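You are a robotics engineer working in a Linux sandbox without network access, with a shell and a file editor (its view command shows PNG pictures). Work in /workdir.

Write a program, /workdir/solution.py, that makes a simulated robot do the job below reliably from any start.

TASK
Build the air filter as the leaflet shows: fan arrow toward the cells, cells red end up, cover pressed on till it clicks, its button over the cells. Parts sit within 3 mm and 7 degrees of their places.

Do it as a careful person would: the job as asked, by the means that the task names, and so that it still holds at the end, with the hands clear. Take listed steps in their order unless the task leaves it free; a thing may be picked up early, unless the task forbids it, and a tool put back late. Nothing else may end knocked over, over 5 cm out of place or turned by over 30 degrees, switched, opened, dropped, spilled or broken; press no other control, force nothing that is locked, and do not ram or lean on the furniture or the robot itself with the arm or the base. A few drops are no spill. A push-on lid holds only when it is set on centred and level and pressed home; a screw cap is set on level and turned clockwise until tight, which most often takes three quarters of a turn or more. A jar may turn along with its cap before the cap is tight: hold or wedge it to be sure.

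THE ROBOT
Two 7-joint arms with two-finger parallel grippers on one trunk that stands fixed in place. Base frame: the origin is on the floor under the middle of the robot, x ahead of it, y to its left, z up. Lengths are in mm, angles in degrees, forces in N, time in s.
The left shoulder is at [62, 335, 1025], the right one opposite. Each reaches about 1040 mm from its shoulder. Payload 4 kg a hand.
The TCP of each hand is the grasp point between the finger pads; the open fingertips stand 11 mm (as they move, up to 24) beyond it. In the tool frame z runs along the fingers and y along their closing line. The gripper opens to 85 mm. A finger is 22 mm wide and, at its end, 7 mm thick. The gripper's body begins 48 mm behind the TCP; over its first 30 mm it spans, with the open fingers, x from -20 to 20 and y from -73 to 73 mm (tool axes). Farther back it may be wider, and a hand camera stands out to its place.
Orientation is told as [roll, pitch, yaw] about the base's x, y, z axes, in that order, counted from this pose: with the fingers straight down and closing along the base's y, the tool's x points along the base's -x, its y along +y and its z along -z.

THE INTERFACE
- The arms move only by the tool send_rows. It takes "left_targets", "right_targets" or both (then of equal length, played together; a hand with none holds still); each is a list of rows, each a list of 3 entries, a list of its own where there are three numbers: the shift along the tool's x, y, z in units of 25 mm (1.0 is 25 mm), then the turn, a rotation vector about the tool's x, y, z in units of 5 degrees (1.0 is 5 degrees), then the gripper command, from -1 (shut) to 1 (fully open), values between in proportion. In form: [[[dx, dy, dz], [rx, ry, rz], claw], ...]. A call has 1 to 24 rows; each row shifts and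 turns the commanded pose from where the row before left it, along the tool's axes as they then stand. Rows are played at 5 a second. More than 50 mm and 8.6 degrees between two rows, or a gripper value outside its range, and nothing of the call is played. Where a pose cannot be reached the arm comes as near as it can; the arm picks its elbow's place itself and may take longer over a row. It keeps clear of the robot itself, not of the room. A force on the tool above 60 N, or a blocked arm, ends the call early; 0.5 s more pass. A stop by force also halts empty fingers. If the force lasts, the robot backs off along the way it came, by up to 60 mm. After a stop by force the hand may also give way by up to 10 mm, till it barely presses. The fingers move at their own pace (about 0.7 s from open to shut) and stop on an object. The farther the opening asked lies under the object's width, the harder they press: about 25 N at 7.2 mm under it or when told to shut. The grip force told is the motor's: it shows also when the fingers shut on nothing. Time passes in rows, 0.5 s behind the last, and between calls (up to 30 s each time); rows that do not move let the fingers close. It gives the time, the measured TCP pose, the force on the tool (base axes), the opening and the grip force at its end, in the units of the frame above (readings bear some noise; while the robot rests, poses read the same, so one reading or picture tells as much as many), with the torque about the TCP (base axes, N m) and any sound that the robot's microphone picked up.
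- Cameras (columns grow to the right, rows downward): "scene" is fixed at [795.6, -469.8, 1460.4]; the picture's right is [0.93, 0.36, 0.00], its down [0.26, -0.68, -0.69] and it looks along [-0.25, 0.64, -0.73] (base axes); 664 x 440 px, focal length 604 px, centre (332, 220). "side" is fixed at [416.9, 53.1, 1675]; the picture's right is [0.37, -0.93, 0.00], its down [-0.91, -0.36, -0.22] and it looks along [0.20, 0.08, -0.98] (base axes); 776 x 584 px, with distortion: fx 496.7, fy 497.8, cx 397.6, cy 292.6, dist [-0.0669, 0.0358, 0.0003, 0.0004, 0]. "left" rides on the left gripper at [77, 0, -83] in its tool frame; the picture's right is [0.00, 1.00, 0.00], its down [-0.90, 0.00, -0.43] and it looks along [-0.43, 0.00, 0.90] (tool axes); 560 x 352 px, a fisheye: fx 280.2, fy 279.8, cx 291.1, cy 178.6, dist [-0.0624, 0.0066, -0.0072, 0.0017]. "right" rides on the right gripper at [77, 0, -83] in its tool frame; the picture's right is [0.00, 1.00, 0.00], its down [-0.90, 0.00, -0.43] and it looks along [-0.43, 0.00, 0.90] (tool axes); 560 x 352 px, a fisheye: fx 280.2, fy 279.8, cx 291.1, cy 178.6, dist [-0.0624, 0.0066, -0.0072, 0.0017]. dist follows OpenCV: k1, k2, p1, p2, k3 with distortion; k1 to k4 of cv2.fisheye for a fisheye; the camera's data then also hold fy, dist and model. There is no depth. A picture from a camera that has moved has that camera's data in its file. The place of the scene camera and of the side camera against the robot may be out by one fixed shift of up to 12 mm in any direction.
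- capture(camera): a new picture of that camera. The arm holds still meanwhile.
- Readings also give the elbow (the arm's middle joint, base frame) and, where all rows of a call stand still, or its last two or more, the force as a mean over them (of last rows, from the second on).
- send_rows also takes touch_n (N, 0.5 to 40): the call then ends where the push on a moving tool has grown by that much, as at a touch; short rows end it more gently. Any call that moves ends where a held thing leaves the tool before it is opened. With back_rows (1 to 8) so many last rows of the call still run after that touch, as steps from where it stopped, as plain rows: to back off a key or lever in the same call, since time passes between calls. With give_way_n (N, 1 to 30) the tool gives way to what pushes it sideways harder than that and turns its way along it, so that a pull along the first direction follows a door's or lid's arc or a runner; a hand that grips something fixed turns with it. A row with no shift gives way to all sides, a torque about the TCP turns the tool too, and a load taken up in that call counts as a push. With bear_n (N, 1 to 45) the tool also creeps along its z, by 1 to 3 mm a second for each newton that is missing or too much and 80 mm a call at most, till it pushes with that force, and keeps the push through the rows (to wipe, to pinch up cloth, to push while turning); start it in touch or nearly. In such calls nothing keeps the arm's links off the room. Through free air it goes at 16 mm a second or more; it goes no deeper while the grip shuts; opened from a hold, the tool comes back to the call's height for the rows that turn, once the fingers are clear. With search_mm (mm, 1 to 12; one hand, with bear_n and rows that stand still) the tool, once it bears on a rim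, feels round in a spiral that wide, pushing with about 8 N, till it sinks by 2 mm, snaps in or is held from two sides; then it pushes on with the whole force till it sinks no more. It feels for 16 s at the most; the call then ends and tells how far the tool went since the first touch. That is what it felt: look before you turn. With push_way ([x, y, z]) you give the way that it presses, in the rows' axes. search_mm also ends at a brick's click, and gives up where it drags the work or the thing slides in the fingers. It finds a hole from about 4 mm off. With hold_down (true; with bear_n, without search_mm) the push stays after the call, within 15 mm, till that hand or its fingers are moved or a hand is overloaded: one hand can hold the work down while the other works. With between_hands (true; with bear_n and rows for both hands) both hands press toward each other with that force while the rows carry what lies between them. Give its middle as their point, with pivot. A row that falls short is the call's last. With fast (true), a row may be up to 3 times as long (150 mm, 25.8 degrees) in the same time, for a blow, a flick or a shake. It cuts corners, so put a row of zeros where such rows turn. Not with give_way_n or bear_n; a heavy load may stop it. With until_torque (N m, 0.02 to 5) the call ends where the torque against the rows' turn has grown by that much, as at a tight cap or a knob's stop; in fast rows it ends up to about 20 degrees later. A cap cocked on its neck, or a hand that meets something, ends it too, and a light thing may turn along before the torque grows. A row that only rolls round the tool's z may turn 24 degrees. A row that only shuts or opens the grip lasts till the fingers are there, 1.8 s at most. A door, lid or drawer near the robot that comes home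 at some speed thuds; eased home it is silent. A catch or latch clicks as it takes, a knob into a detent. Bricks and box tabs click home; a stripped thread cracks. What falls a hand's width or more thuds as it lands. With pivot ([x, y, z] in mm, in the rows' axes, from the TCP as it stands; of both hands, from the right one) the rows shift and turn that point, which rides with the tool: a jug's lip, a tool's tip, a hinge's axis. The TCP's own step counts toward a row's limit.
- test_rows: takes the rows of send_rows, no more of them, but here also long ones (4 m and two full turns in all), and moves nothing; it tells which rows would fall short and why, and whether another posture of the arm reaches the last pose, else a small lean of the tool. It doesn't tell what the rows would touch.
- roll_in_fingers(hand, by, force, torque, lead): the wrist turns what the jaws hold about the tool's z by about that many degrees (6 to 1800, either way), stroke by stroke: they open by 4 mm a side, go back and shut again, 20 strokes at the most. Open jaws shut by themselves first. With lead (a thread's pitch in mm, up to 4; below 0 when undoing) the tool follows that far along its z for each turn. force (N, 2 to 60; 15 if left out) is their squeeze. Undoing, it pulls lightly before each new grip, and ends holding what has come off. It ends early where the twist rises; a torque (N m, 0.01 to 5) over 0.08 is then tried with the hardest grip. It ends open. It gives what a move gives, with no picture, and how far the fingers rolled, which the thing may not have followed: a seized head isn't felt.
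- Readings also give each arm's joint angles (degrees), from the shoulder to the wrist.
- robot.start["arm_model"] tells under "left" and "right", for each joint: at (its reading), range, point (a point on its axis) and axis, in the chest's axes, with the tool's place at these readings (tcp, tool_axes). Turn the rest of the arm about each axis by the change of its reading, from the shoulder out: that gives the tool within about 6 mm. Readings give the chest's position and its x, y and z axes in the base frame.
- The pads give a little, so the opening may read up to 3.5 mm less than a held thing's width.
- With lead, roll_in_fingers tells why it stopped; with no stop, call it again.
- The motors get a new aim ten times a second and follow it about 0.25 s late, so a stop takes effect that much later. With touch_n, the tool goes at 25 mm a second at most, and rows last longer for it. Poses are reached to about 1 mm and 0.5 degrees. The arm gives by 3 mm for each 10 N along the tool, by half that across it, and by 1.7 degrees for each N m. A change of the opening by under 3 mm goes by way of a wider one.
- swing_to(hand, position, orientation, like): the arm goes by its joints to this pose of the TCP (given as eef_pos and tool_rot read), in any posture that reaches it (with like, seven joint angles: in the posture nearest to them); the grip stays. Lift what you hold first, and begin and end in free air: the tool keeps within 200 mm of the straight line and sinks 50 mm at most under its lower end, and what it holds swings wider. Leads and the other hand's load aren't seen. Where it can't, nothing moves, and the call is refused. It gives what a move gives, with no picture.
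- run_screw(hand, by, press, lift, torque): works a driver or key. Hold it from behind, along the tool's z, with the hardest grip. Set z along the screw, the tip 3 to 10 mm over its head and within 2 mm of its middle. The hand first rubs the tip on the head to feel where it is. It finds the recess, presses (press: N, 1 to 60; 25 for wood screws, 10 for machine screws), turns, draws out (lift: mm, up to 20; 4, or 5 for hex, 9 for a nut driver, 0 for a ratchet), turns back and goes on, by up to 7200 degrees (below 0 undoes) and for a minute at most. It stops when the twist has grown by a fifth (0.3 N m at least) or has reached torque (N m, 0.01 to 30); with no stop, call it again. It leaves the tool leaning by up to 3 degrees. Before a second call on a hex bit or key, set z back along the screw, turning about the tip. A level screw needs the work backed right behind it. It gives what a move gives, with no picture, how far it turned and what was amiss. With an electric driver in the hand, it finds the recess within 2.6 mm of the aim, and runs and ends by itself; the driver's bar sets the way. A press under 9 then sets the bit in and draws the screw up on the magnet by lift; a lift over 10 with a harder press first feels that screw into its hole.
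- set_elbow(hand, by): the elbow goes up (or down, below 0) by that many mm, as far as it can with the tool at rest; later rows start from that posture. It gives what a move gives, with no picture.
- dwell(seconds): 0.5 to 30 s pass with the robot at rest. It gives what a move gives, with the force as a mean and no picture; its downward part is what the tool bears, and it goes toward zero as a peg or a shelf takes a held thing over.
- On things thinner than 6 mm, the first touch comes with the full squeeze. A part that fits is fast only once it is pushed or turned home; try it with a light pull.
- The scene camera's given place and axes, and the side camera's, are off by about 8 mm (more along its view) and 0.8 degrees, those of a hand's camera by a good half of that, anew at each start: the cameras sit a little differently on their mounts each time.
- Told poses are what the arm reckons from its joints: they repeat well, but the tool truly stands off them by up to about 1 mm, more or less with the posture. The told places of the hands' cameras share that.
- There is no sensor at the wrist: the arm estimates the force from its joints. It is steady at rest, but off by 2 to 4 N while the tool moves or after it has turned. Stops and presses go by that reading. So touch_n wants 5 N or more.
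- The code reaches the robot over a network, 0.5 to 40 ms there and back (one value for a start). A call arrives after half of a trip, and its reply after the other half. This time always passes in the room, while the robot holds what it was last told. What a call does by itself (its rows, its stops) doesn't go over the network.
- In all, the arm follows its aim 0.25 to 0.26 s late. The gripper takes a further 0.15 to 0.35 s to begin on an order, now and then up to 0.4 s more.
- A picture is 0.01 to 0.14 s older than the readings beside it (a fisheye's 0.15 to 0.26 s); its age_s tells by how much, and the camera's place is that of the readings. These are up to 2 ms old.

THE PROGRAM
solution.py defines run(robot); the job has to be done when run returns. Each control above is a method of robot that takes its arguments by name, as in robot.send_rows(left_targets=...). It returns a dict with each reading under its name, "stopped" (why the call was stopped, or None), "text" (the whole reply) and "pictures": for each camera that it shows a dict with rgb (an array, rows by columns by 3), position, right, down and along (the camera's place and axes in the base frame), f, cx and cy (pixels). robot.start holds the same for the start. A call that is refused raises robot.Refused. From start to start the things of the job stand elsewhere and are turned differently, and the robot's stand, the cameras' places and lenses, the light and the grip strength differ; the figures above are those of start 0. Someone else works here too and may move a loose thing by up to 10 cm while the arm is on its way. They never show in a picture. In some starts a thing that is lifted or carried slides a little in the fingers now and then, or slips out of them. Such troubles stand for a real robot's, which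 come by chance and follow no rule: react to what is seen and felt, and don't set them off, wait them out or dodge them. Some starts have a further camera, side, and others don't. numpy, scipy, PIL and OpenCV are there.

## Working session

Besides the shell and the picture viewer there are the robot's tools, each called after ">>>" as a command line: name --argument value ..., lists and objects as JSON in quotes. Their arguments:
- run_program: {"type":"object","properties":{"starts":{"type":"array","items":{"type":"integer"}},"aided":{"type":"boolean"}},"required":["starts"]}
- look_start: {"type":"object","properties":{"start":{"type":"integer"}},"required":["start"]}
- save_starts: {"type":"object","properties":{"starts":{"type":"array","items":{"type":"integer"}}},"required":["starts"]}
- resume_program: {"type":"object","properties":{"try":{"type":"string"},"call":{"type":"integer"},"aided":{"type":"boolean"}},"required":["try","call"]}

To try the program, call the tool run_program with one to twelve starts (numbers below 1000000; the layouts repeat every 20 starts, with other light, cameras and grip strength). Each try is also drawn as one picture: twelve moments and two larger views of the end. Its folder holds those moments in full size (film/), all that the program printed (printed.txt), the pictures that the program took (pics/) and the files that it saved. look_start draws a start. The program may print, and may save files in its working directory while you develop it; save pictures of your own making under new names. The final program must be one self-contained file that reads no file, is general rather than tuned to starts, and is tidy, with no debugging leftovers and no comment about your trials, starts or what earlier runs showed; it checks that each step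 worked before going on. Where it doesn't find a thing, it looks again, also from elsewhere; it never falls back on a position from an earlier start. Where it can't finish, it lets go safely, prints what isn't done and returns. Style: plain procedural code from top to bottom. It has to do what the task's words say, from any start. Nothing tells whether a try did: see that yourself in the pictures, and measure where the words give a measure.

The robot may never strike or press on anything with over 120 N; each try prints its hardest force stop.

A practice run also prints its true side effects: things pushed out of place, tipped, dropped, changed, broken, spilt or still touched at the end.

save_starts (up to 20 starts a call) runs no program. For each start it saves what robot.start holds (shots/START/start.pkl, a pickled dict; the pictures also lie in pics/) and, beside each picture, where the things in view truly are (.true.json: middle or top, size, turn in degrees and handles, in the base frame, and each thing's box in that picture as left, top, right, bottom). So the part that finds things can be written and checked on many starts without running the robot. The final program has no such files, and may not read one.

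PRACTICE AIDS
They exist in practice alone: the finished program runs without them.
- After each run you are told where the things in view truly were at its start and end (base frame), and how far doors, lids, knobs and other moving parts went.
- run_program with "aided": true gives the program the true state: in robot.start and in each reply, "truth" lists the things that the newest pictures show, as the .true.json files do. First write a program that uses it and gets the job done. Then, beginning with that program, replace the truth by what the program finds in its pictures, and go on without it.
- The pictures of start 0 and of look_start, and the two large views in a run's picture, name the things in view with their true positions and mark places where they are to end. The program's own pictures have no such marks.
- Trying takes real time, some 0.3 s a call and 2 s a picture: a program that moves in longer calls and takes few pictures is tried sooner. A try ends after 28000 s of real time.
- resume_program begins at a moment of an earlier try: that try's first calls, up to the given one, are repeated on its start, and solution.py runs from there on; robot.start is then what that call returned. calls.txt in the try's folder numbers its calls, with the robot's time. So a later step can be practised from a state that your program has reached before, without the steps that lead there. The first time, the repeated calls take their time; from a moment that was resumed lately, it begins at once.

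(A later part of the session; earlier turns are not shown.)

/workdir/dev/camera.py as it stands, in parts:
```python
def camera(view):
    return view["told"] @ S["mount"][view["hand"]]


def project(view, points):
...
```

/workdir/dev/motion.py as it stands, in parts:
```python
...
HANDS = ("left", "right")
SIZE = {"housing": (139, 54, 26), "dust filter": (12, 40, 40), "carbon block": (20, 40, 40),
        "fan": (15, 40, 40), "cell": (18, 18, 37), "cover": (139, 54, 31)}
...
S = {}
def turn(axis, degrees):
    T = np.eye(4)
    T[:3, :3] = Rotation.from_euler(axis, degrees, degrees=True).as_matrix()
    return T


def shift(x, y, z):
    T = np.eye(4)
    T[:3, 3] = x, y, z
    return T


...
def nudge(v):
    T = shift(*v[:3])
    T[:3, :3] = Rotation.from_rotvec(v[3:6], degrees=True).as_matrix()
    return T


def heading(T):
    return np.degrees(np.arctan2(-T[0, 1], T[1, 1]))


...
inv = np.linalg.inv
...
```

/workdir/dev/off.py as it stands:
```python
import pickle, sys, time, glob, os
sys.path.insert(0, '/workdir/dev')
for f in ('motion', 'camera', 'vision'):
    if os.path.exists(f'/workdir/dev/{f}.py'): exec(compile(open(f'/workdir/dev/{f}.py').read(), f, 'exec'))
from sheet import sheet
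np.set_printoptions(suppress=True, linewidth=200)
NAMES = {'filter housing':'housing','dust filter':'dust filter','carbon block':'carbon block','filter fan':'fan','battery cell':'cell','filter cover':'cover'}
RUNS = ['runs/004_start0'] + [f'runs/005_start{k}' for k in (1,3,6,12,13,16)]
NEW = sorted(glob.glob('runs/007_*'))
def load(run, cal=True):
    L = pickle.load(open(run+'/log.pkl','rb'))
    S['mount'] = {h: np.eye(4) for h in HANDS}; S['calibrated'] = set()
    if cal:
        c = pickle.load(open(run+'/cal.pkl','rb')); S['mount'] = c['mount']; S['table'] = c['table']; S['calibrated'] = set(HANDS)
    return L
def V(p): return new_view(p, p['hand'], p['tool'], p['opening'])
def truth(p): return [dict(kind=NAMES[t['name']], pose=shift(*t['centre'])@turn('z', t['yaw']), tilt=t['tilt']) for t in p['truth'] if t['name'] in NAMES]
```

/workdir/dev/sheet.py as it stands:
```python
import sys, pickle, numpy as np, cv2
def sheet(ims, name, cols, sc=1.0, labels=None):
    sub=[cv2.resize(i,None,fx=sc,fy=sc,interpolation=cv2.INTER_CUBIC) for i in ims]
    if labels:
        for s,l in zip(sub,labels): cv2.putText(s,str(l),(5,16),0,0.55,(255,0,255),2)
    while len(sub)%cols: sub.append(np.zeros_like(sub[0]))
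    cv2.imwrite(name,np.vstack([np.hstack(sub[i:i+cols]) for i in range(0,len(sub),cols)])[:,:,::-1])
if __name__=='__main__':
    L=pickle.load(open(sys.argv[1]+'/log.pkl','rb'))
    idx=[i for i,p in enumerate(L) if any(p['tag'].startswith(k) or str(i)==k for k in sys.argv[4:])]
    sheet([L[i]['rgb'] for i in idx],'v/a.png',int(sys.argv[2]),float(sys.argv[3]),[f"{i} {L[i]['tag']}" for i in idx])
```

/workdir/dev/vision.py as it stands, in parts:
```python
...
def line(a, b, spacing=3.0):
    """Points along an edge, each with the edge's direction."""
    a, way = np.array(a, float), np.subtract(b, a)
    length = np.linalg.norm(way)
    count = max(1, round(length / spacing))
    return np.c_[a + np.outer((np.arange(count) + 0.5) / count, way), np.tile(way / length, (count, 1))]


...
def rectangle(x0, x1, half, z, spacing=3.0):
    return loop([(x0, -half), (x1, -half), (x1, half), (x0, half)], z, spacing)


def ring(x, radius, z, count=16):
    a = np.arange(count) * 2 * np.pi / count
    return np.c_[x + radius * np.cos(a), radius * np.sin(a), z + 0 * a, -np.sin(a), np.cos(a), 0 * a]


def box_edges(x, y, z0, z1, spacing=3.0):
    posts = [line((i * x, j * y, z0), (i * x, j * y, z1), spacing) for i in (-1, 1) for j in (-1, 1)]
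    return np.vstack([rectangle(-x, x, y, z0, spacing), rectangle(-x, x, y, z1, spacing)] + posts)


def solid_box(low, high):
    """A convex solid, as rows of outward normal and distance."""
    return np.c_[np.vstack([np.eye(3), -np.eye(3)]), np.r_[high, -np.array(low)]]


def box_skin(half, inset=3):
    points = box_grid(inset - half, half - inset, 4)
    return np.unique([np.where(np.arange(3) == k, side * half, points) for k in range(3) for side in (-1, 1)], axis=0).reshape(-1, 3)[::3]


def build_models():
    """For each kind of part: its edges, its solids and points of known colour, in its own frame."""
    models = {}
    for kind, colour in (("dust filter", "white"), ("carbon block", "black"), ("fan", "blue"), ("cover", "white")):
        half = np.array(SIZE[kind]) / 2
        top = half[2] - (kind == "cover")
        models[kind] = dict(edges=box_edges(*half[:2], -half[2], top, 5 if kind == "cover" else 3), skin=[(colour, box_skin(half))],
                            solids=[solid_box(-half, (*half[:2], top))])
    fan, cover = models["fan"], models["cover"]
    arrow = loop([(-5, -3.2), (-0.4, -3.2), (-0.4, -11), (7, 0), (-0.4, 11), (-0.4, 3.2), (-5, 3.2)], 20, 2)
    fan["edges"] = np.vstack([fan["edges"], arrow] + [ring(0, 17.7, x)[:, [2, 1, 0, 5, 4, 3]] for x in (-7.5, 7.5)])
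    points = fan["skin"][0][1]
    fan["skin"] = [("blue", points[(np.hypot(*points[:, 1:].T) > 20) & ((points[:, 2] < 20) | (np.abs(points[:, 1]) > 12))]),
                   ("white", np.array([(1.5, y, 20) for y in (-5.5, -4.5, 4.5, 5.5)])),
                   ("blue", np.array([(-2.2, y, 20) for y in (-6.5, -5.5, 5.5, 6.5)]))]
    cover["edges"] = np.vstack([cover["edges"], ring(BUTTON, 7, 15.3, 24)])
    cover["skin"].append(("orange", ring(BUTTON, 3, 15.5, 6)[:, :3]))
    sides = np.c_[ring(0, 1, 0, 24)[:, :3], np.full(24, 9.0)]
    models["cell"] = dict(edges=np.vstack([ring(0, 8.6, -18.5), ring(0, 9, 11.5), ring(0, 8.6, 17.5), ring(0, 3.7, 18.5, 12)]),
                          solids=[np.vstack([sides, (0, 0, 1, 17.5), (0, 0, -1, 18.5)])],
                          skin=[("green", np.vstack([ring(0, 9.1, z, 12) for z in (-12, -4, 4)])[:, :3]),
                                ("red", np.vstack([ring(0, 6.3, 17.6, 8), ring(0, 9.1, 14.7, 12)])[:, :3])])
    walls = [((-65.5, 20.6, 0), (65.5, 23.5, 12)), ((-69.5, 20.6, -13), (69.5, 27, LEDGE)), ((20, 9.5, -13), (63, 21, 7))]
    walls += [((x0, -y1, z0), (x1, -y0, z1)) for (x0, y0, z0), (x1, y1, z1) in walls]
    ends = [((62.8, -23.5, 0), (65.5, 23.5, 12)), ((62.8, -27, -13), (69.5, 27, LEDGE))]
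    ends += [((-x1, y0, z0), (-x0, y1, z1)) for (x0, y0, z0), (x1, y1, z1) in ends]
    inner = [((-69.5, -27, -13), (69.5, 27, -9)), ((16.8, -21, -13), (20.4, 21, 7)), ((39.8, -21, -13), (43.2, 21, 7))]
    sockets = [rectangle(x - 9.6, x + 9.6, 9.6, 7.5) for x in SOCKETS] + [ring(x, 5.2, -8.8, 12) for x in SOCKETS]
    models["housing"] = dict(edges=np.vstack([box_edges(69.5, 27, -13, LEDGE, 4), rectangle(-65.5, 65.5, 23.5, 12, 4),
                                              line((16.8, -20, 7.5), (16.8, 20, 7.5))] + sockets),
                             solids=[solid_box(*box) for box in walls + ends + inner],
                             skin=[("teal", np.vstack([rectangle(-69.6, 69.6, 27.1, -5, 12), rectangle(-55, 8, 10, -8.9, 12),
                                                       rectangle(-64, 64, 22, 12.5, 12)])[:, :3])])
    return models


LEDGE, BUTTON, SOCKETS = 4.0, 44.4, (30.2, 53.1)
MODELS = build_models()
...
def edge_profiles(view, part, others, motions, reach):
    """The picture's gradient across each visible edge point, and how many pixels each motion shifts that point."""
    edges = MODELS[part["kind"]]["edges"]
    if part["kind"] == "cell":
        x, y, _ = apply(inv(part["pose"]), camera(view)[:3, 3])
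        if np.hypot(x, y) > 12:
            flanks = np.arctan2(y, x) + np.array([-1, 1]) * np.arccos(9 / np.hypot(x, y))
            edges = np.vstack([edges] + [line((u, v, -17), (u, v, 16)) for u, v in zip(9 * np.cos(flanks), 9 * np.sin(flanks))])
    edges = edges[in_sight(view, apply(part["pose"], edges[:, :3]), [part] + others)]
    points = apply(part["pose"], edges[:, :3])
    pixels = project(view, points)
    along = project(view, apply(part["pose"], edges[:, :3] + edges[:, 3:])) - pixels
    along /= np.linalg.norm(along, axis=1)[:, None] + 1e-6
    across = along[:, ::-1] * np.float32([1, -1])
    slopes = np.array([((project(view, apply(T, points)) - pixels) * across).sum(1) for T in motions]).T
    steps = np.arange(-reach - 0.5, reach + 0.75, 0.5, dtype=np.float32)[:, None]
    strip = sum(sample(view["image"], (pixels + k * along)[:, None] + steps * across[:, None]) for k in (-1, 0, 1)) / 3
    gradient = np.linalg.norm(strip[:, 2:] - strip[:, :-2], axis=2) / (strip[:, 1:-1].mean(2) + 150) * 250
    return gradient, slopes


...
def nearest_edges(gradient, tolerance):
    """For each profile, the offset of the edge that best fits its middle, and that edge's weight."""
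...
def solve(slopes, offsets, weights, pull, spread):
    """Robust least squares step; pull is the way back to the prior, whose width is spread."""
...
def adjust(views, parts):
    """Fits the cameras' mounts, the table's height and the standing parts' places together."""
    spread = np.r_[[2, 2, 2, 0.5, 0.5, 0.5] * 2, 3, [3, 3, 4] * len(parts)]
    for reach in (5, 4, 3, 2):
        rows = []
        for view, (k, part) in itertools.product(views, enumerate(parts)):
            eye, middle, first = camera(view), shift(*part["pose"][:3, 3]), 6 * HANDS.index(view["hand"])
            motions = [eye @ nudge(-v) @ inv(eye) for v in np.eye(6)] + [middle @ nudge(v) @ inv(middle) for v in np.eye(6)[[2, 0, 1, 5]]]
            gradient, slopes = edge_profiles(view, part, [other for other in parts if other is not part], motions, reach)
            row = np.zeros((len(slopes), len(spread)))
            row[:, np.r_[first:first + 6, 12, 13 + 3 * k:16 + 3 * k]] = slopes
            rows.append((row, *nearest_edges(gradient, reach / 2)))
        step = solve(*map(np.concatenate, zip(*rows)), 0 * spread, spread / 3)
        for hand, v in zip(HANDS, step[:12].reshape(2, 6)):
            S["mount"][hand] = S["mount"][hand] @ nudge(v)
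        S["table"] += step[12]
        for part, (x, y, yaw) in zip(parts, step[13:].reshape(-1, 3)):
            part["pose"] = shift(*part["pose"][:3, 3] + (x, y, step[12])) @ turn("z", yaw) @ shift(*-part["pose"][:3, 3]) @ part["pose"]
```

View /workdir/v/a.png

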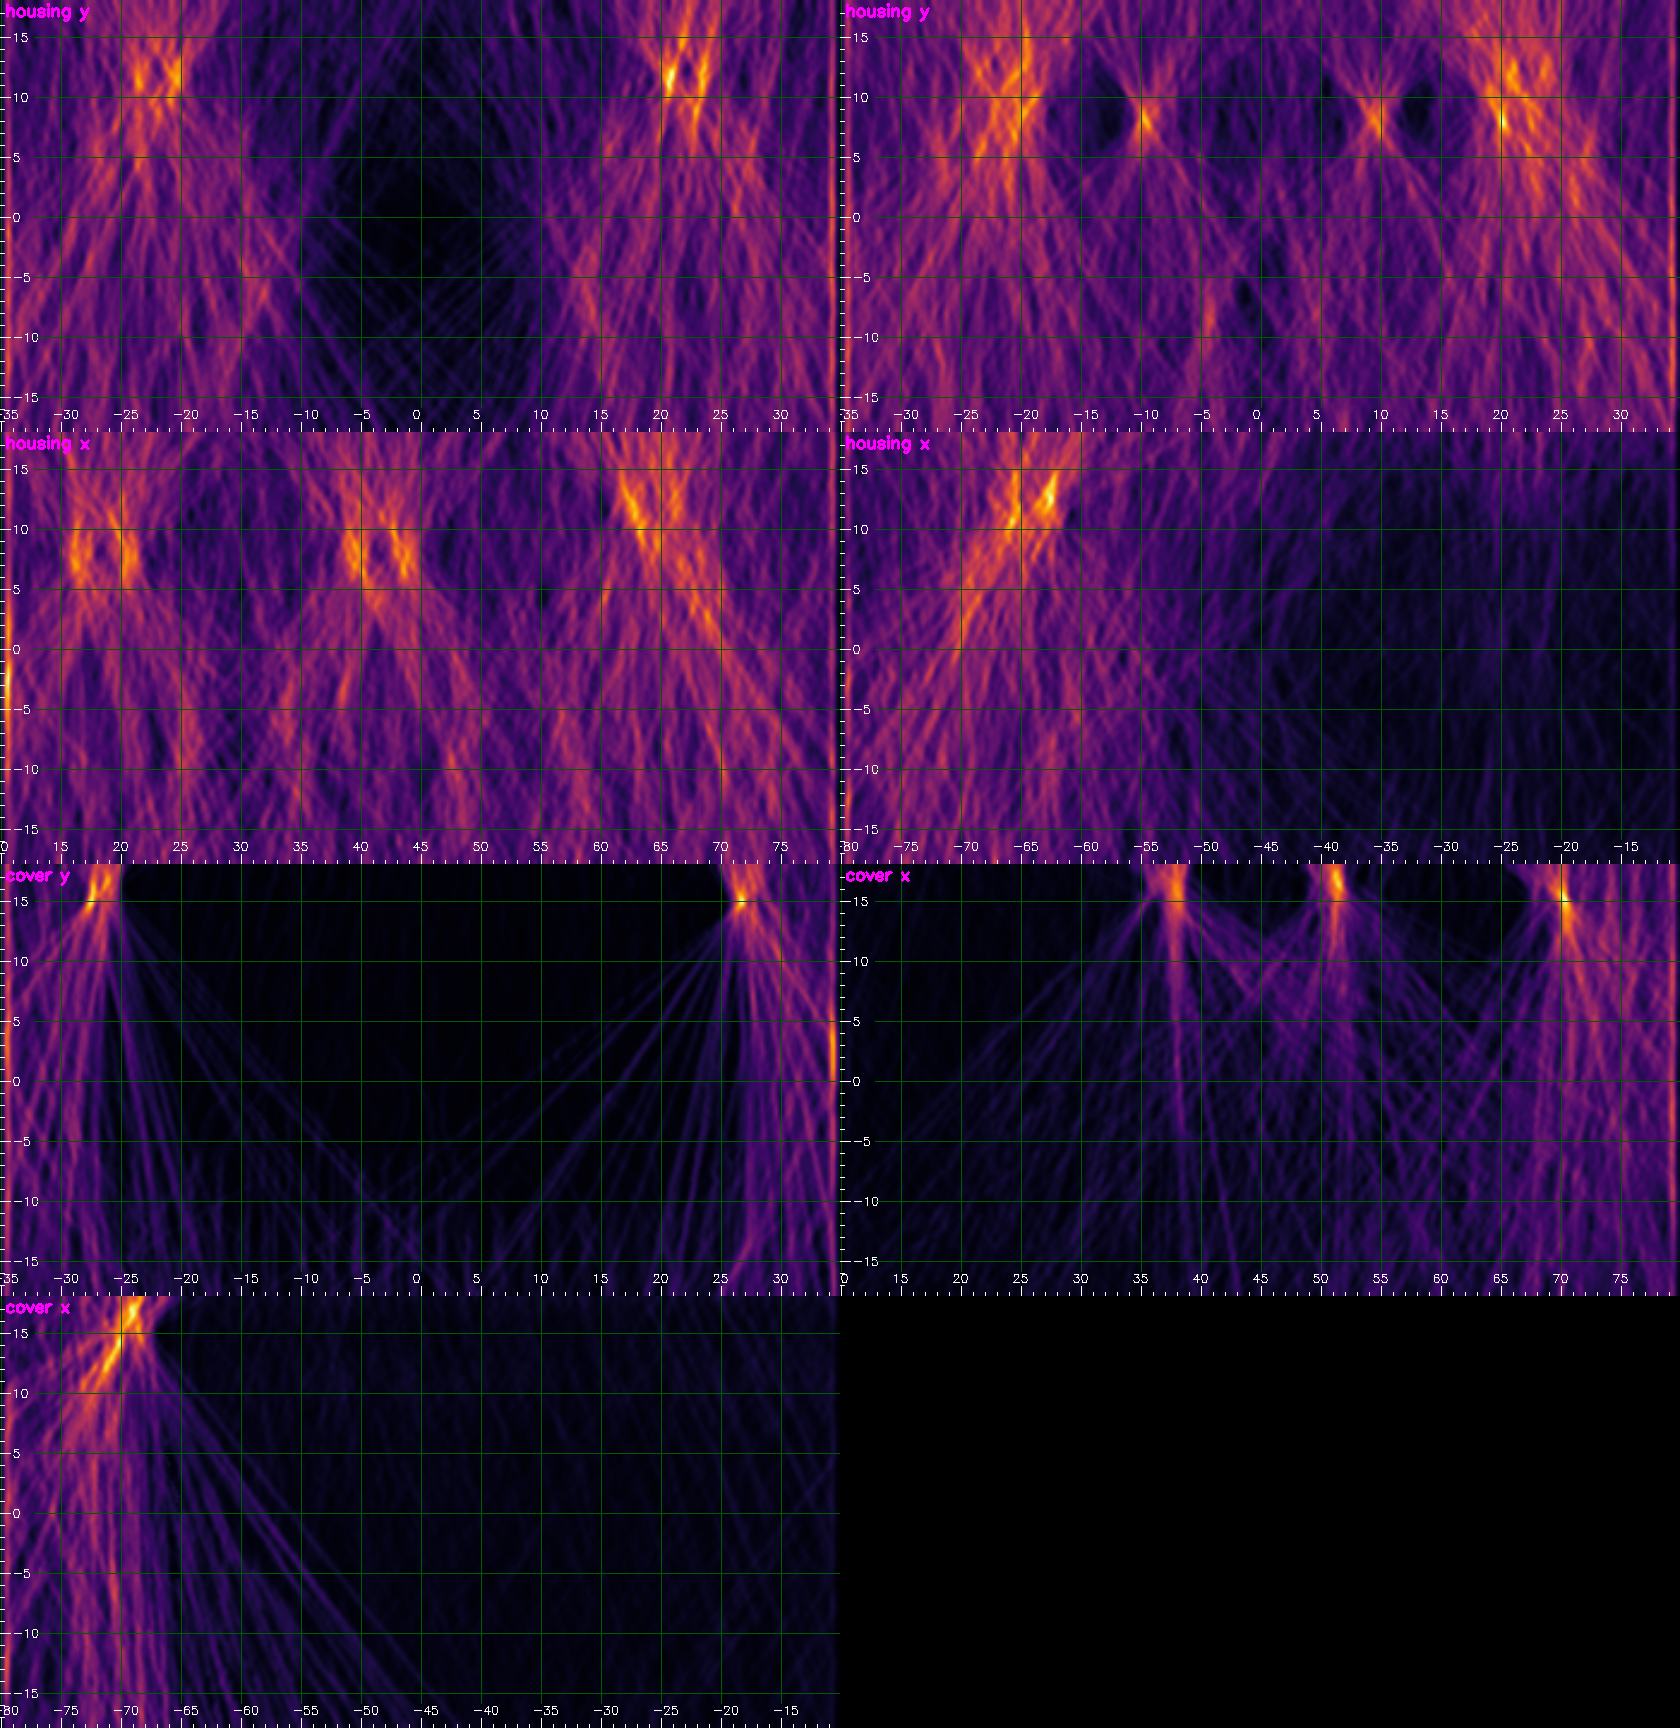

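View /workdir/v/b.png

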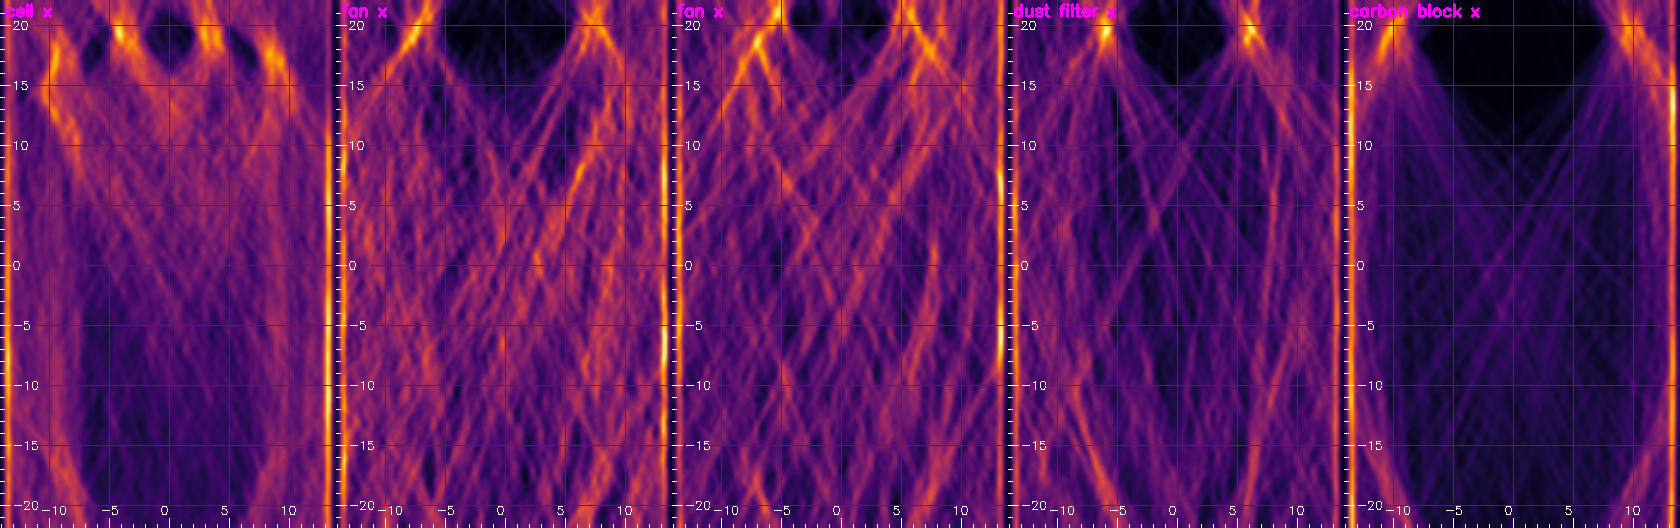

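```bash
cd /workdir && python3 - <<'EOF'
s=open('dev/vision.py').read()
s=s.replace('''        top = half[2] - (kind == "cover")
        models[kind] = dict(edges=box_edges(*half[:2], -half[2], top, 5 if kind == "cover" else 3), skin=[(colour, box_skin(half))],
                            solids=[solid_box(-half, (*half[:2], top))])''','''        models[kind] = dict(edges=box_edges(*half[:2], -half[2], half[2], 5 if kind == "cover" else 3),
                            skin=[(colour, box_skin(half))], solids=[solid_box(-half, half)])''')
s=s.replace('ring(BUTTON, 7, 15.3, 24)','ring(BUTTON, 6.9, 15.7, 24)').replace('LEDGE, BUTTON, SOCKETS = 4.0, 44.4, (30.2, 53.1)','LEDGE, BUTTON, SOCKETS = 4.0, 44.6, (30.2, 53.1)')
s=s.replace('ring(0, 8.6, 17.5), ring(0, 3.7, 18.5, 12)','ring(0, 8.9, 17.2), ring(0, 3.7, 18.7, 12)').replace('(0, 0, 1, 17.5)','(0, 0, 1, 17.2)')
s=s.replace('x + 9.6, 9.6, 7.5)','x + 9.6, 9.6, 8)').replace('line((16.8, -20, 7.5), (16.8, 20, 7.5))','line((16.6, -20, 8), (16.6, 20, 8))').replace('rectangle(-65.5, 65.5, 23.5, 12, 4)','rectangle(-65.7, 65.7, 23.5, 12, 4), rectangle(-62.8, 62.8, 20.6, 12, 4)')
s=s.replace('for reach in (5, 4, 3, 2):','for reach in S.get("reaches", (5, 4, 3, 2)):').replace("0 * spread, spread / 3)","0 * spread, spread)")
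open('dev/vision.py','w').write(s)
EOF
cat > dev/t7.py <<'EOF'
exec(open('dev/off.py').read())
def depth(mount,table,v): return (v['told']@mount)[2,3]-table
R=[]
for run in (RUNS+NEW)[int(sys.argv[1])::int(sys.argv[2])]:
    if run[-2:] in ('29',): continue
    L=load(run); ref=dict(S['mount']); tab=S['table']
    vs=[V(p) for p in L if p['tag'] in ('survey','calib')]
    T={}
    for p in L[:18]:
        for q in truth(p): T[(q['kind'],tuple(q['pose'][:2,3].round(-0)))]=q
    out=[]
    for name,kinds,sel in (('all',SIZE,vs),('low',SIZE,[v for v in vs if v['tool'][2,3]<900]),('nohousing',[k for k in SIZE if k!='housing'],vs),('housing',['housing'],vs)):
        S['mount']=dict(ref); S['table']=tab; S['reaches']=(3,3,3,2,2,2)
        parts=[dict(kind=q['kind'],pose=shift(*q['pose'][:2,3],tab+SIZE[q['kind']][2]/2)@turn('z',heading(q['pose']))) for q in T.values() if q['kind'] in kinds]; P0=[p['pose'] for p in parts]
        adjust(sel,parts)
        eps=[depth(S['mount'][h],S['table'],v)-depth(ref[h],tab,v) for h in HANDS for v in [[v for v in vs if v['hand']==h][-1]]]
        out.append(f"{name} tab {S['table']:.1f} eps {np.round(eps,1)} err {max(np.linalg.norm(p['pose'][:2,3]-q[:2,3]) for p,q in zip(parts,P0)):.1f}")
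    print(run[9:],'%.1f'%tab,' | '.join(out))
EOF
export OMP_NUM_THREADS=1 OPENBLAS_NUM_THREADS=1; (python3 dev/t7.py 0 2 > /tmp/a.txt 2>&1 & python3 dev/t7.py 1 2 > /tmp/b.txt 2>&1; wait); cat /tmp/a.txt /tmp/b.txt
```

```text
start0 730.5 all tab 728.7 eps [1.7 1.2] err 2.1 | low tab 729.5 eps [1.8 1.5] err 2.9 | nohousing tab 728.3 eps [1.9 1.9] err 2.3 | housing tab 728.9 eps [1.6 0.1] err 0.6
start3 730.3 all tab 730.7 eps [0.7 0.2] err 1.9 | low tab 729.9 eps [1.6 0.8] err 2.7 | nohousing tab 730.7 eps [0.4 0.6] err 1.8 | housing tab 729.9 eps [ 1.2 -0.6] err 0.7
start12 730.6 all tab 729.0 eps [1.2 1.6] err 3.3 | low tab 729.3 eps [1.9 2. ] err 10.1 | nohousing tab 727.9 eps [2.3 2.9] err 4.5 | housing tab 729.9 eps [0.8 0.7] err 0.9
start16 730.1 all tab 731.7 eps [-0.6  0.2] err 1.1 | low tab 730.7 eps [1.  2.4] err 3.9 | nohousing tab 731.3 eps [0.1 0.1] err 1.2 | housing tab 730.4 eps [-1.9  0.6] err 0.7
start24 729.7 all tab 728.1 eps [0.1 1.5] err 1.9 | low tab 728.5 eps [1.1 1.5] err 3.4 | nohousing tab 727.4 eps [0.4 2.4] err 2.1 | housing tab 730.0 eps [ 0.1 -0.2] err 1.4
start27 730.5 all tab 730.3 eps [1.6 0.9] err 2.1 | low tab 730.1 eps [2.3 1.5] err 4.7 | nohousing tab 729.5 eps [1.8 1. ] err 2.2 | housing tab 730.3 eps [1.5 0.7] err 0.6
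start31 730.8 all tab 730.4 eps [-0.2  1.2] err 0.9 | low tab 730.5 eps [0.2 1.5] err 0.9 | nohousing tab 730.5 eps [-0.2  1.2] err 0.9 | housing tab 730.5 eps [-0.4  1.1] err 0.3
start35 730.1 all tab 730.0 eps [-0.2 -0.7] err 1.4 | low tab 730.2 eps [-0.1 -0.4] err 2.1 | nohousing tab 729.7 eps [-0.4 -0.2] err 1.6 | housing tab 730.6 eps [ 0.4 -0.7] err 0.5
start39 731.7 all tab 730.9 eps [1.1 0.1] err 1.6 | low tab 730.8 eps [1.7 0.3] err 3.5 | nohousing tab 730.6 eps [1.3 0.1] err 1.5 | housing tab 731.1 eps [ 1.1 -0.1] err 1.0
start1 730.5 all tab 730.1 eps [0.2 1.7] err 1.3 | low tab 729.3 eps [0.9 2.7] err 2.7 | nohousing tab 729.7 eps [0.5 1.8] err 1.4 | housing tab 730.4 eps [-0.7  1.6] err 0.4
start6 730.1 all tab 730.8 eps [-0.4  1.6] err 1.6 | low tab 730.1 eps [0.7 3.1] err 3.8 | nohousing tab 730.8 eps [-0.3  0.5] err 1.4 | housing tab 730.2 eps [-0.3  3.8] err 0.9
start13 730.3 all tab 728.8 eps [1.7 1.4] err 1.8 | low tab 729.4 eps [2.1 2.1] err 2.9 | nohousing tab 728.6 eps [1.9 2.2] err 2.3 | housing tab 729.7 eps [1.4 0.5] err 1.1
start22 730.1 all tab 730.9 eps [ 0.1 -0.7] err 1.8 | low tab 730.7 eps [2.3 0.6] err 2.5 | nohousing tab 730.8 eps [ 0.9 -0.5] err 1.8 | housing tab 729.8 eps [ 1.3 -0.1] err 1.1
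start25 730.2 all tab 730.1 eps [-0.4  0.1] err 1.5 | low tab 729.7 eps [1.7 1.2] err 1.7 | nohousing tab 729.2 eps [-0.1  0.5] err 1.5 | housing tab 731.4 eps [ 0.6 -1.2] err 0.2
start28 730.4 all tab 729.0 eps [0.6 1.2] err 0.6 | low tab 728.7 eps [0.7 1.4] err 1.4 | nohousing tab 729.5 eps [0.8 1.5] err 0.6 | housing tab 729.9 eps [0.1 0.7] err 0.6
start30 730.7 all tab 731.1 eps [-0.4  0.2] err 1.4 | low tab 730.6 eps [1.1 0.7] err 2.7 | nohousing tab 731.0 eps [0.1 0.5] err 1.3 | housing tab 730.2 eps [-1.1  0.8] err 0.8
start34 730.0 all tab 728.9 eps [1.7 3.6] err 2.4 | low tab 728.3 eps [2.6 3.9] err 4.3 | nohousing tab 728.6 eps [1.9 4.1] err 2.5 | housing tab 730.0 eps [0.5 1.8] err 0.2
start37 730.6 all tab 731.0 eps [0.8 1.9] err 1.9 | low tab 729.4 eps [0.8 2.6] err 2.6 | nohousing tab 731.1 eps [0.7 1.6] err 2.1 | housing tab 729.8 eps [1.3 1.3] err 0.4
```

```bash
cd /workdir && cat >> dev/off.py <<'EOF'
def overlay(view, parts, k=3, crop=None, rgb=None):
    im=cv2.resize(np.uint8(255*(view['image']/255.).clip(0,1)**0.8),None,fx=k,fy=k,interpolation=cv2.INTER_CUBIC)
    for part in parts:
        others=[o for o in parts if o is not part]
        g,s=edge_profiles(view,part,others,[np.eye(4)],3)
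        if not len(g): continue
        off,w=nearest_edges(g,1.5); px,ac=S['dbg']
        for u,a,o,ww in zip(px,ac,off,w):
            P=lambda q:tuple(np.int32((q+0.5)*k*16).tolist())
            cv2.circle(im,P(u),20,(255,255,0) if ww>0.3 else (255,0,255),-1,cv2.LINE_AA,4)
            if ww>0.3: cv2.line(im,P(u),P(u+a*o*4),(255,0,0),1,cv2.LINE_AA,4)
    if crop is not None:
        c=np.int32((project(view,crop[0])+.5)*k); im=np.pad(im,((crop[2],)*2,(crop[1],)*2,(0,0)))[c[1]:c[1]+2*crop[2],c[0]:c[0]+2*crop[1]]
    return im
EOF
sed -i 's/^    slopes = np.array(\[((project/    S["dbg"] = (pixels, across)\n&/' dev/vision.py
python3 - <<'EOF'
exec(open('dev/off.py').read())
ims=[]
for run,idx in (('runs/007_start34',(16,17)),('runs/005_start12',(5,15))):
    L=load(run)
    T={}
    for p in L[:18]:
        for q in truth(p): T[(q['kind'],tuple(q['pose'][:2,3].round(-0)))]=q
    parts=[dict(kind=q['kind'],pose=shift(*q['pose'][:2,3],S['table']+SIZE[q['kind']][2]/2)@turn('z',heading(q['pose']))) for q in T.values()]
    for i in idx: ims.append(overlay(V(L[i]),parts,1.75))
sheet(ims,'v/a.png',2)
EOF
```

```text
(no output)
```

View /workdir/v/a.png

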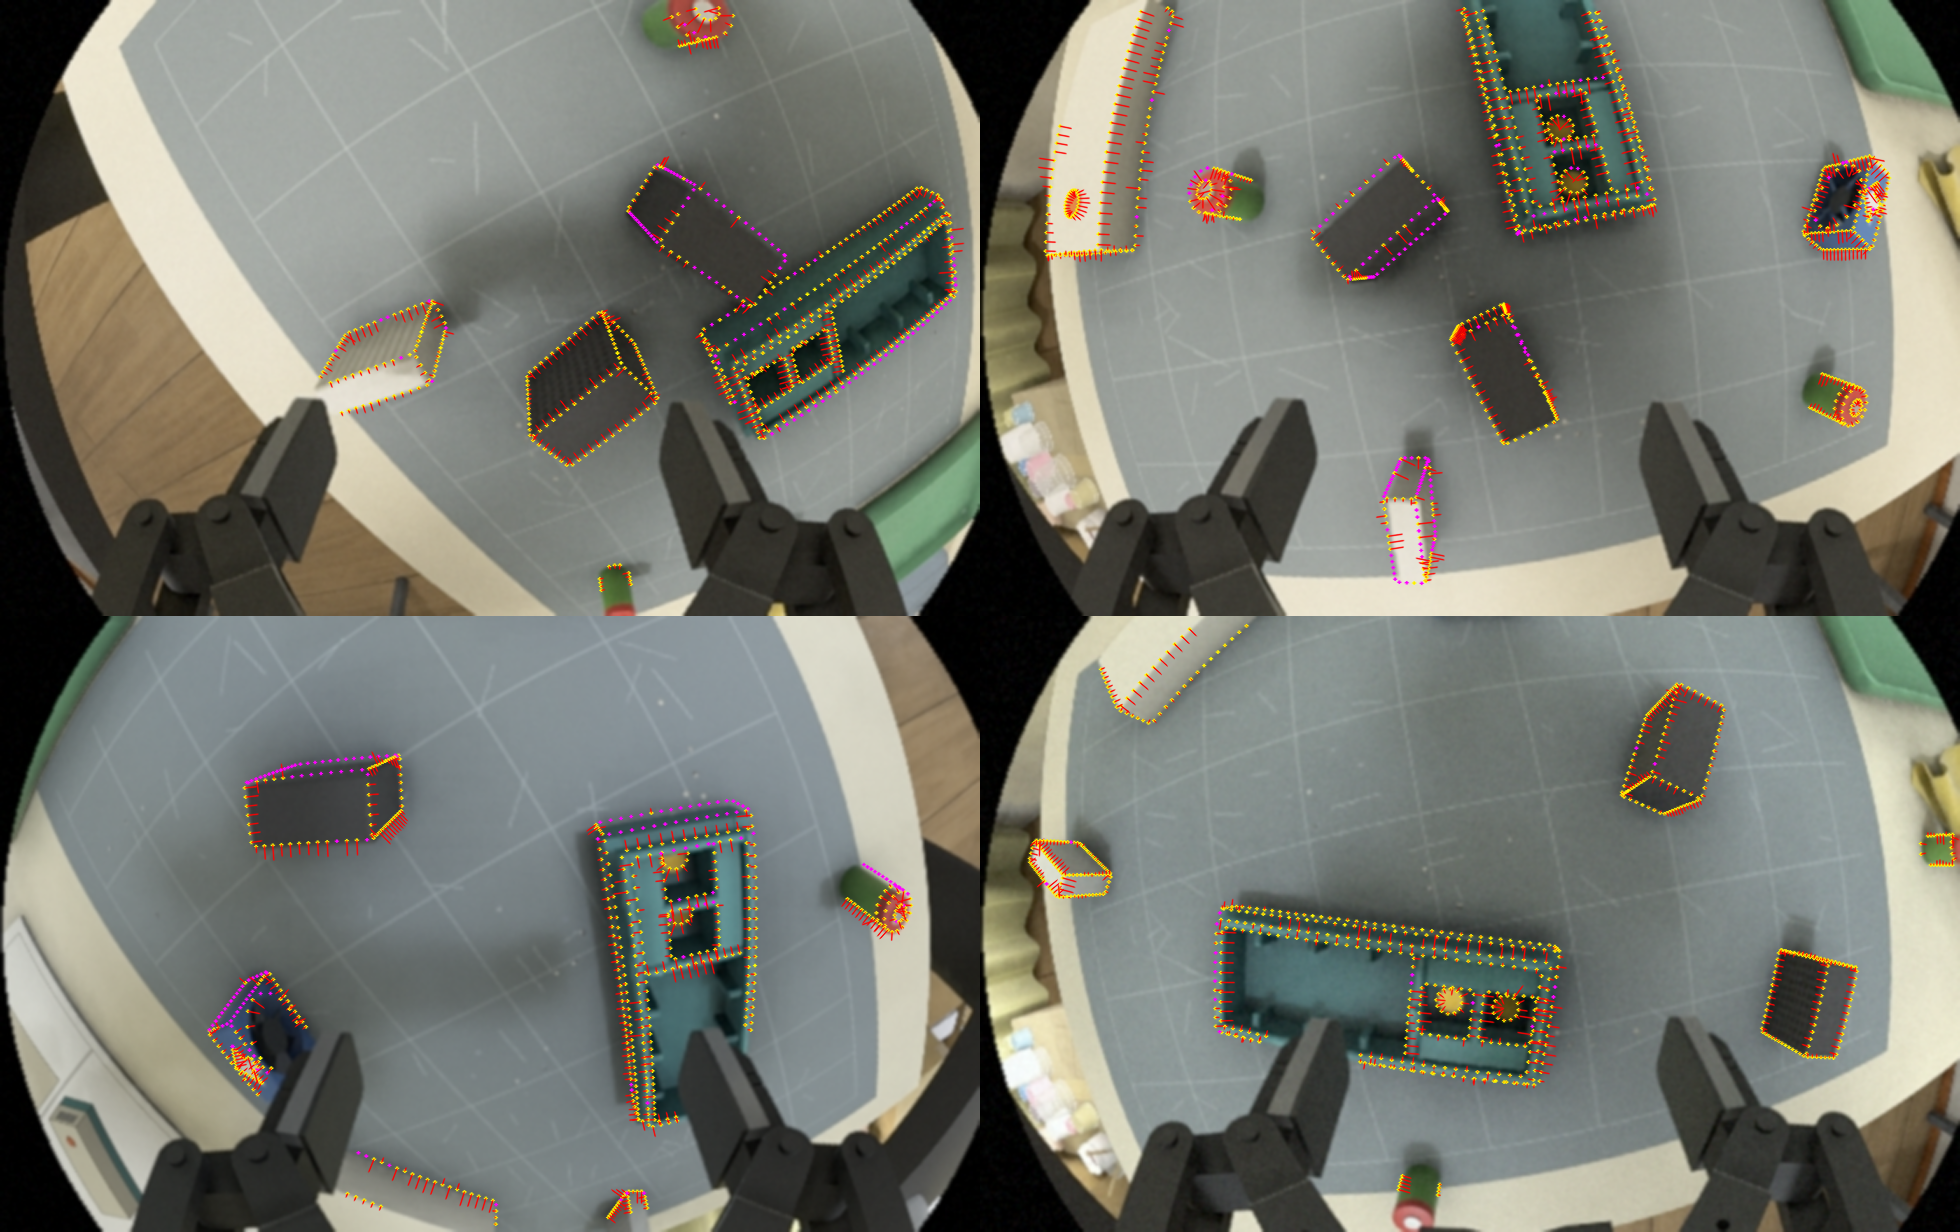

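```bash
cd /workdir && sed -i 's/ring(0, 8.6, -18.5)/ring(0, 8.9, -18.4)/' dev/vision.py && cat > dev/t8.py <<'EOF'
exec(open('dev/off.py').read())
def adjust2(views, parts, reaches, lens=True, perview=0.0):
    nv=len(views); n0=13+8
    spread = np.r_[[2, 2, 2, 0.5, 0.5, 0.5] * 2, 3, np.array([2,2,2,2]*2)*(1 if lens else 1e-4), [3, 3, 4] * len(parts), np.tile([0.4,0.4,0.4,0.05,0.05,0.05],nv)*(perview+1e-4)]
    tot=np.zeros(len(spread))
    for reach in reaches:
        rows = []
        for (iv,view), (k, part) in itertools.product(enumerate(views), enumerate(parts)):
            eye, middle, first = camera(view), shift(*part["pose"][:3, 3]), 6 * HANDS.index(view["hand"])
            motions = [eye @ nudge(-v) @ inv(eye) for v in np.eye(6)] + [middle @ nudge(v) @ inv(middle) for v in np.eye(6)[[2, 0, 1, 5]]]
            gradient, slopes = edge_profiles(view, part, [other for other in parts if other is not part], motions, reach)
            px,ac=S['dbg']; r=(px-view['centre'])/280
            row = np.zeros((len(slopes), len(spread)))
            row[:, np.r_[first:first + 6, 12, n0 + 3 * k:n0+3 + 3 * k]] = slopes
            j=13+4*HANDS.index(view['hand']); row[:,j]=(r*ac).sum(1); row[:,j+1]=(r*ac).sum(1)*(r*r).sum(1); row[:,j+2:j+4]=ac
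            j=n0+3*len(parts)+6*iv; row[:,j:j+6]=slopes[:,:6]
            rows.append((row, *nearest_edges(gradient, reach / 2)))
        A,b,w=map(np.concatenate, zip(*rows))
        pull=-tot; pull[:13]=0; pull[n0:n0+3*len(parts)]=0
        step = solve(A,b,w*0.3,pull, spread); tot+=step
        for i,hand in enumerate(HANDS):
            S["mount"][hand] = S["mount"][hand] @ nudge(step[6*i:6*i+6]); f,k1,cx,cy=step[13+4*i:17+4*i]
            for v in views:
                if v['hand']==hand: v['focal']=np.array(v['focal'])*(1+f/280); v['dist']=np.array(v['dist'])+(k1/280*0.9,0,0,0); v['centre']=np.array(v['centre'])+(cx,cy)
        for iv,v in enumerate(views):
            j=n0+3*len(parts)+6*iv; v['told']=v['told']@nudge(step[j:j+6])
        S["table"] += step[12]
        for part, (x, y, yaw) in zip(parts, step[n0:n0+3*len(parts)].reshape(-1, 3)):
            part["pose"] = shift(*part["pose"][:3, 3] + (x, y, step[12])) @ turn("z", yaw) @ shift(*-part["pose"][:3, 3]) @ part["pose"]
    return tot[13:21], np.median(abs(b[w>0.4])), tot[n0+3*len(parts):].reshape(-1,6).std(0)
def depth(mount,table,v): return (v['told']@mount)[2,3]-table
for run in (RUNS+NEW)[int(sys.argv[1])::int(sys.argv[2])]:
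    if run[-2:] in ('29',): continue
    L=load(run); ref=dict(S['mount']); tab=S['table']
    T={}
    for p in L[:18]:
        for q in truth(p): T[(q['kind'],tuple(q['pose'][:2,3].round(-0)))]=q
    out=[]
    for lens,pv in ((0,0),(1,0),(1,1)):
        S['mount']=dict(ref); S['table']=tab
        vs=[V(p) for p in L if p['tag'] in ('survey','calib')]
        parts=[dict(kind=q['kind'],pose=shift(*q['pose'][:2,3],tab+SIZE[q['kind']][2]/2)@turn('z',heading(q['pose']))) for q in T.values()]; P0=[p['pose'] for p in parts]
        r=adjust2(vs,parts,(4,3,3,3,2,2),lens,pv)
        out.append(f"res {r[1]:.2f} tab {S['table']:.1f} err {max(np.linalg.norm(p['pose'][:2,3]-q[:2,3]) for p,q in zip(parts,P0)):.1f}"+(f" {r[0].round(1)}" if lens and not pv else '')+(f" {r[0].round(1)[[0,1,4,5]]} {r[2].round(2)}" if pv else ''))
    print(run[9:],' | '.join(out))
EOF
export OMP_NUM_THREADS=1 OPENBLAS_NUM_THREADS=1; (python3 dev/t8.py 0 4 > /tmp/a.txt 2>&1 & python3 dev/t8.py 2 4 > /tmp/b.txt 2>&1; wait); cat /tmp/a.txt /tmp/b.txt
```

```text
start0 res 0.41 tab 728.7 err 2.1 | res 0.41 tab 728.7 err 2.1 [ 0.2  0.2 -0.1 -0.3 -0.6 -0.6  1.3 -0.4] | res 0.35 tab 728.3 err 1.8 [-0.1  0.1  0.2 -0.6] [0.25 0.26 0.15 0.02 0.01 0.01]
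start12 res 0.40 tab 728.7 err 3.7 | res 0.40 tab 728.9 err 4.3 [-2.4  1.1 -1.7 -1.  -1.5 -0.5  1.3 -1.1] | res 0.32 tab 728.1 err 3.8 [-0.4 -0.1 -0.2 -0.1] [0.48 0.42 0.23 0.03 0.03 0.01]
start24 res 0.43 tab 728.1 err 1.9 | res 0.43 tab 728.1 err 1.9 [ 0.  -0.3  0.6 -0.1  1.  -0.4 -0.8 -0.4] | res 0.37 tab 729.1 err 2.1 [-0.3 -0.1 -0.5  0.5] [0.43 0.37 0.22 0.02 0.02 0.01]
start35 res 0.41 tab 730.0 err 1.4 | res 0.40 tab 730.5 err 1.5 [ 1.  -0.2 -0.7 -1.8  1.9 -1.1  0.6  0.2] | res 0.36 tab 730.1 err 1.9 [ 0.4 -0.5  0.8 -0.2] [0.33 0.31 0.2  0.02 0.03 0.01]
start3 res 0.40 tab 730.7 err 1.9 | res 0.39 tab 730.8 err 1.9 [ 1.  -0.   2.5  0.8  1.5 -0.1  0.1  0.6] | res 0.35 tab 729.7 err 1.9 [0.4 0.2 0.6 0.2] [0.39 0.36 0.22 0.02 0.02 0.01]
start16 res 0.42 tab 731.8 err 1.1 | res 0.42 tab 731.4 err 1.2 [ 1.5  0.7  1.2  1.6 -0.1 -1.  -0.1 -1.3] | res 0.36 tab 730.8 err 1.5 [ 0.4 -0.1 -0.4  0.1] [0.38 0.34 0.19 0.02 0.03 0.01]
start27 res 0.39 tab 730.3 err 2.4 | res 0.39 tab 730.2 err 2.6 [ 2.1 -1.5 -0.1 -0.6 -0.2 -0.6 -0.2 -0.6] | res 0.35 tab 730.2 err 3.2 [ 0.4 -0.6 -0.5 -0.5] [0.18 0.21 0.13 0.02 0.01 0.01]
start31 res 0.40 tab 730.4 err 0.9 | res 0.40 tab 730.4 err 0.9 [ 0.6 -0.4  0.3 -0.2  0.8 -0.9  0.6  0.6] | res 0.38 tab 730.4 err 1.2 [-0.1 -0.3 -0.2 -0.1] [0.15 0.22 0.15 0.02 0.01 0.01]
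start39 res 0.39 tab 730.9 err 1.7 | res 0.38 tab 731.0 err 1.8 [ 0.1  0.2 -0.3 -0.8 -1.2  0.2  1.2 -0.7] | res 0.34 tab 730.9 err 1.9 [-0.3  0.1 -0.4 -0.4] [0.17 0.2  0.15 0.02 0.01 0.01]
```

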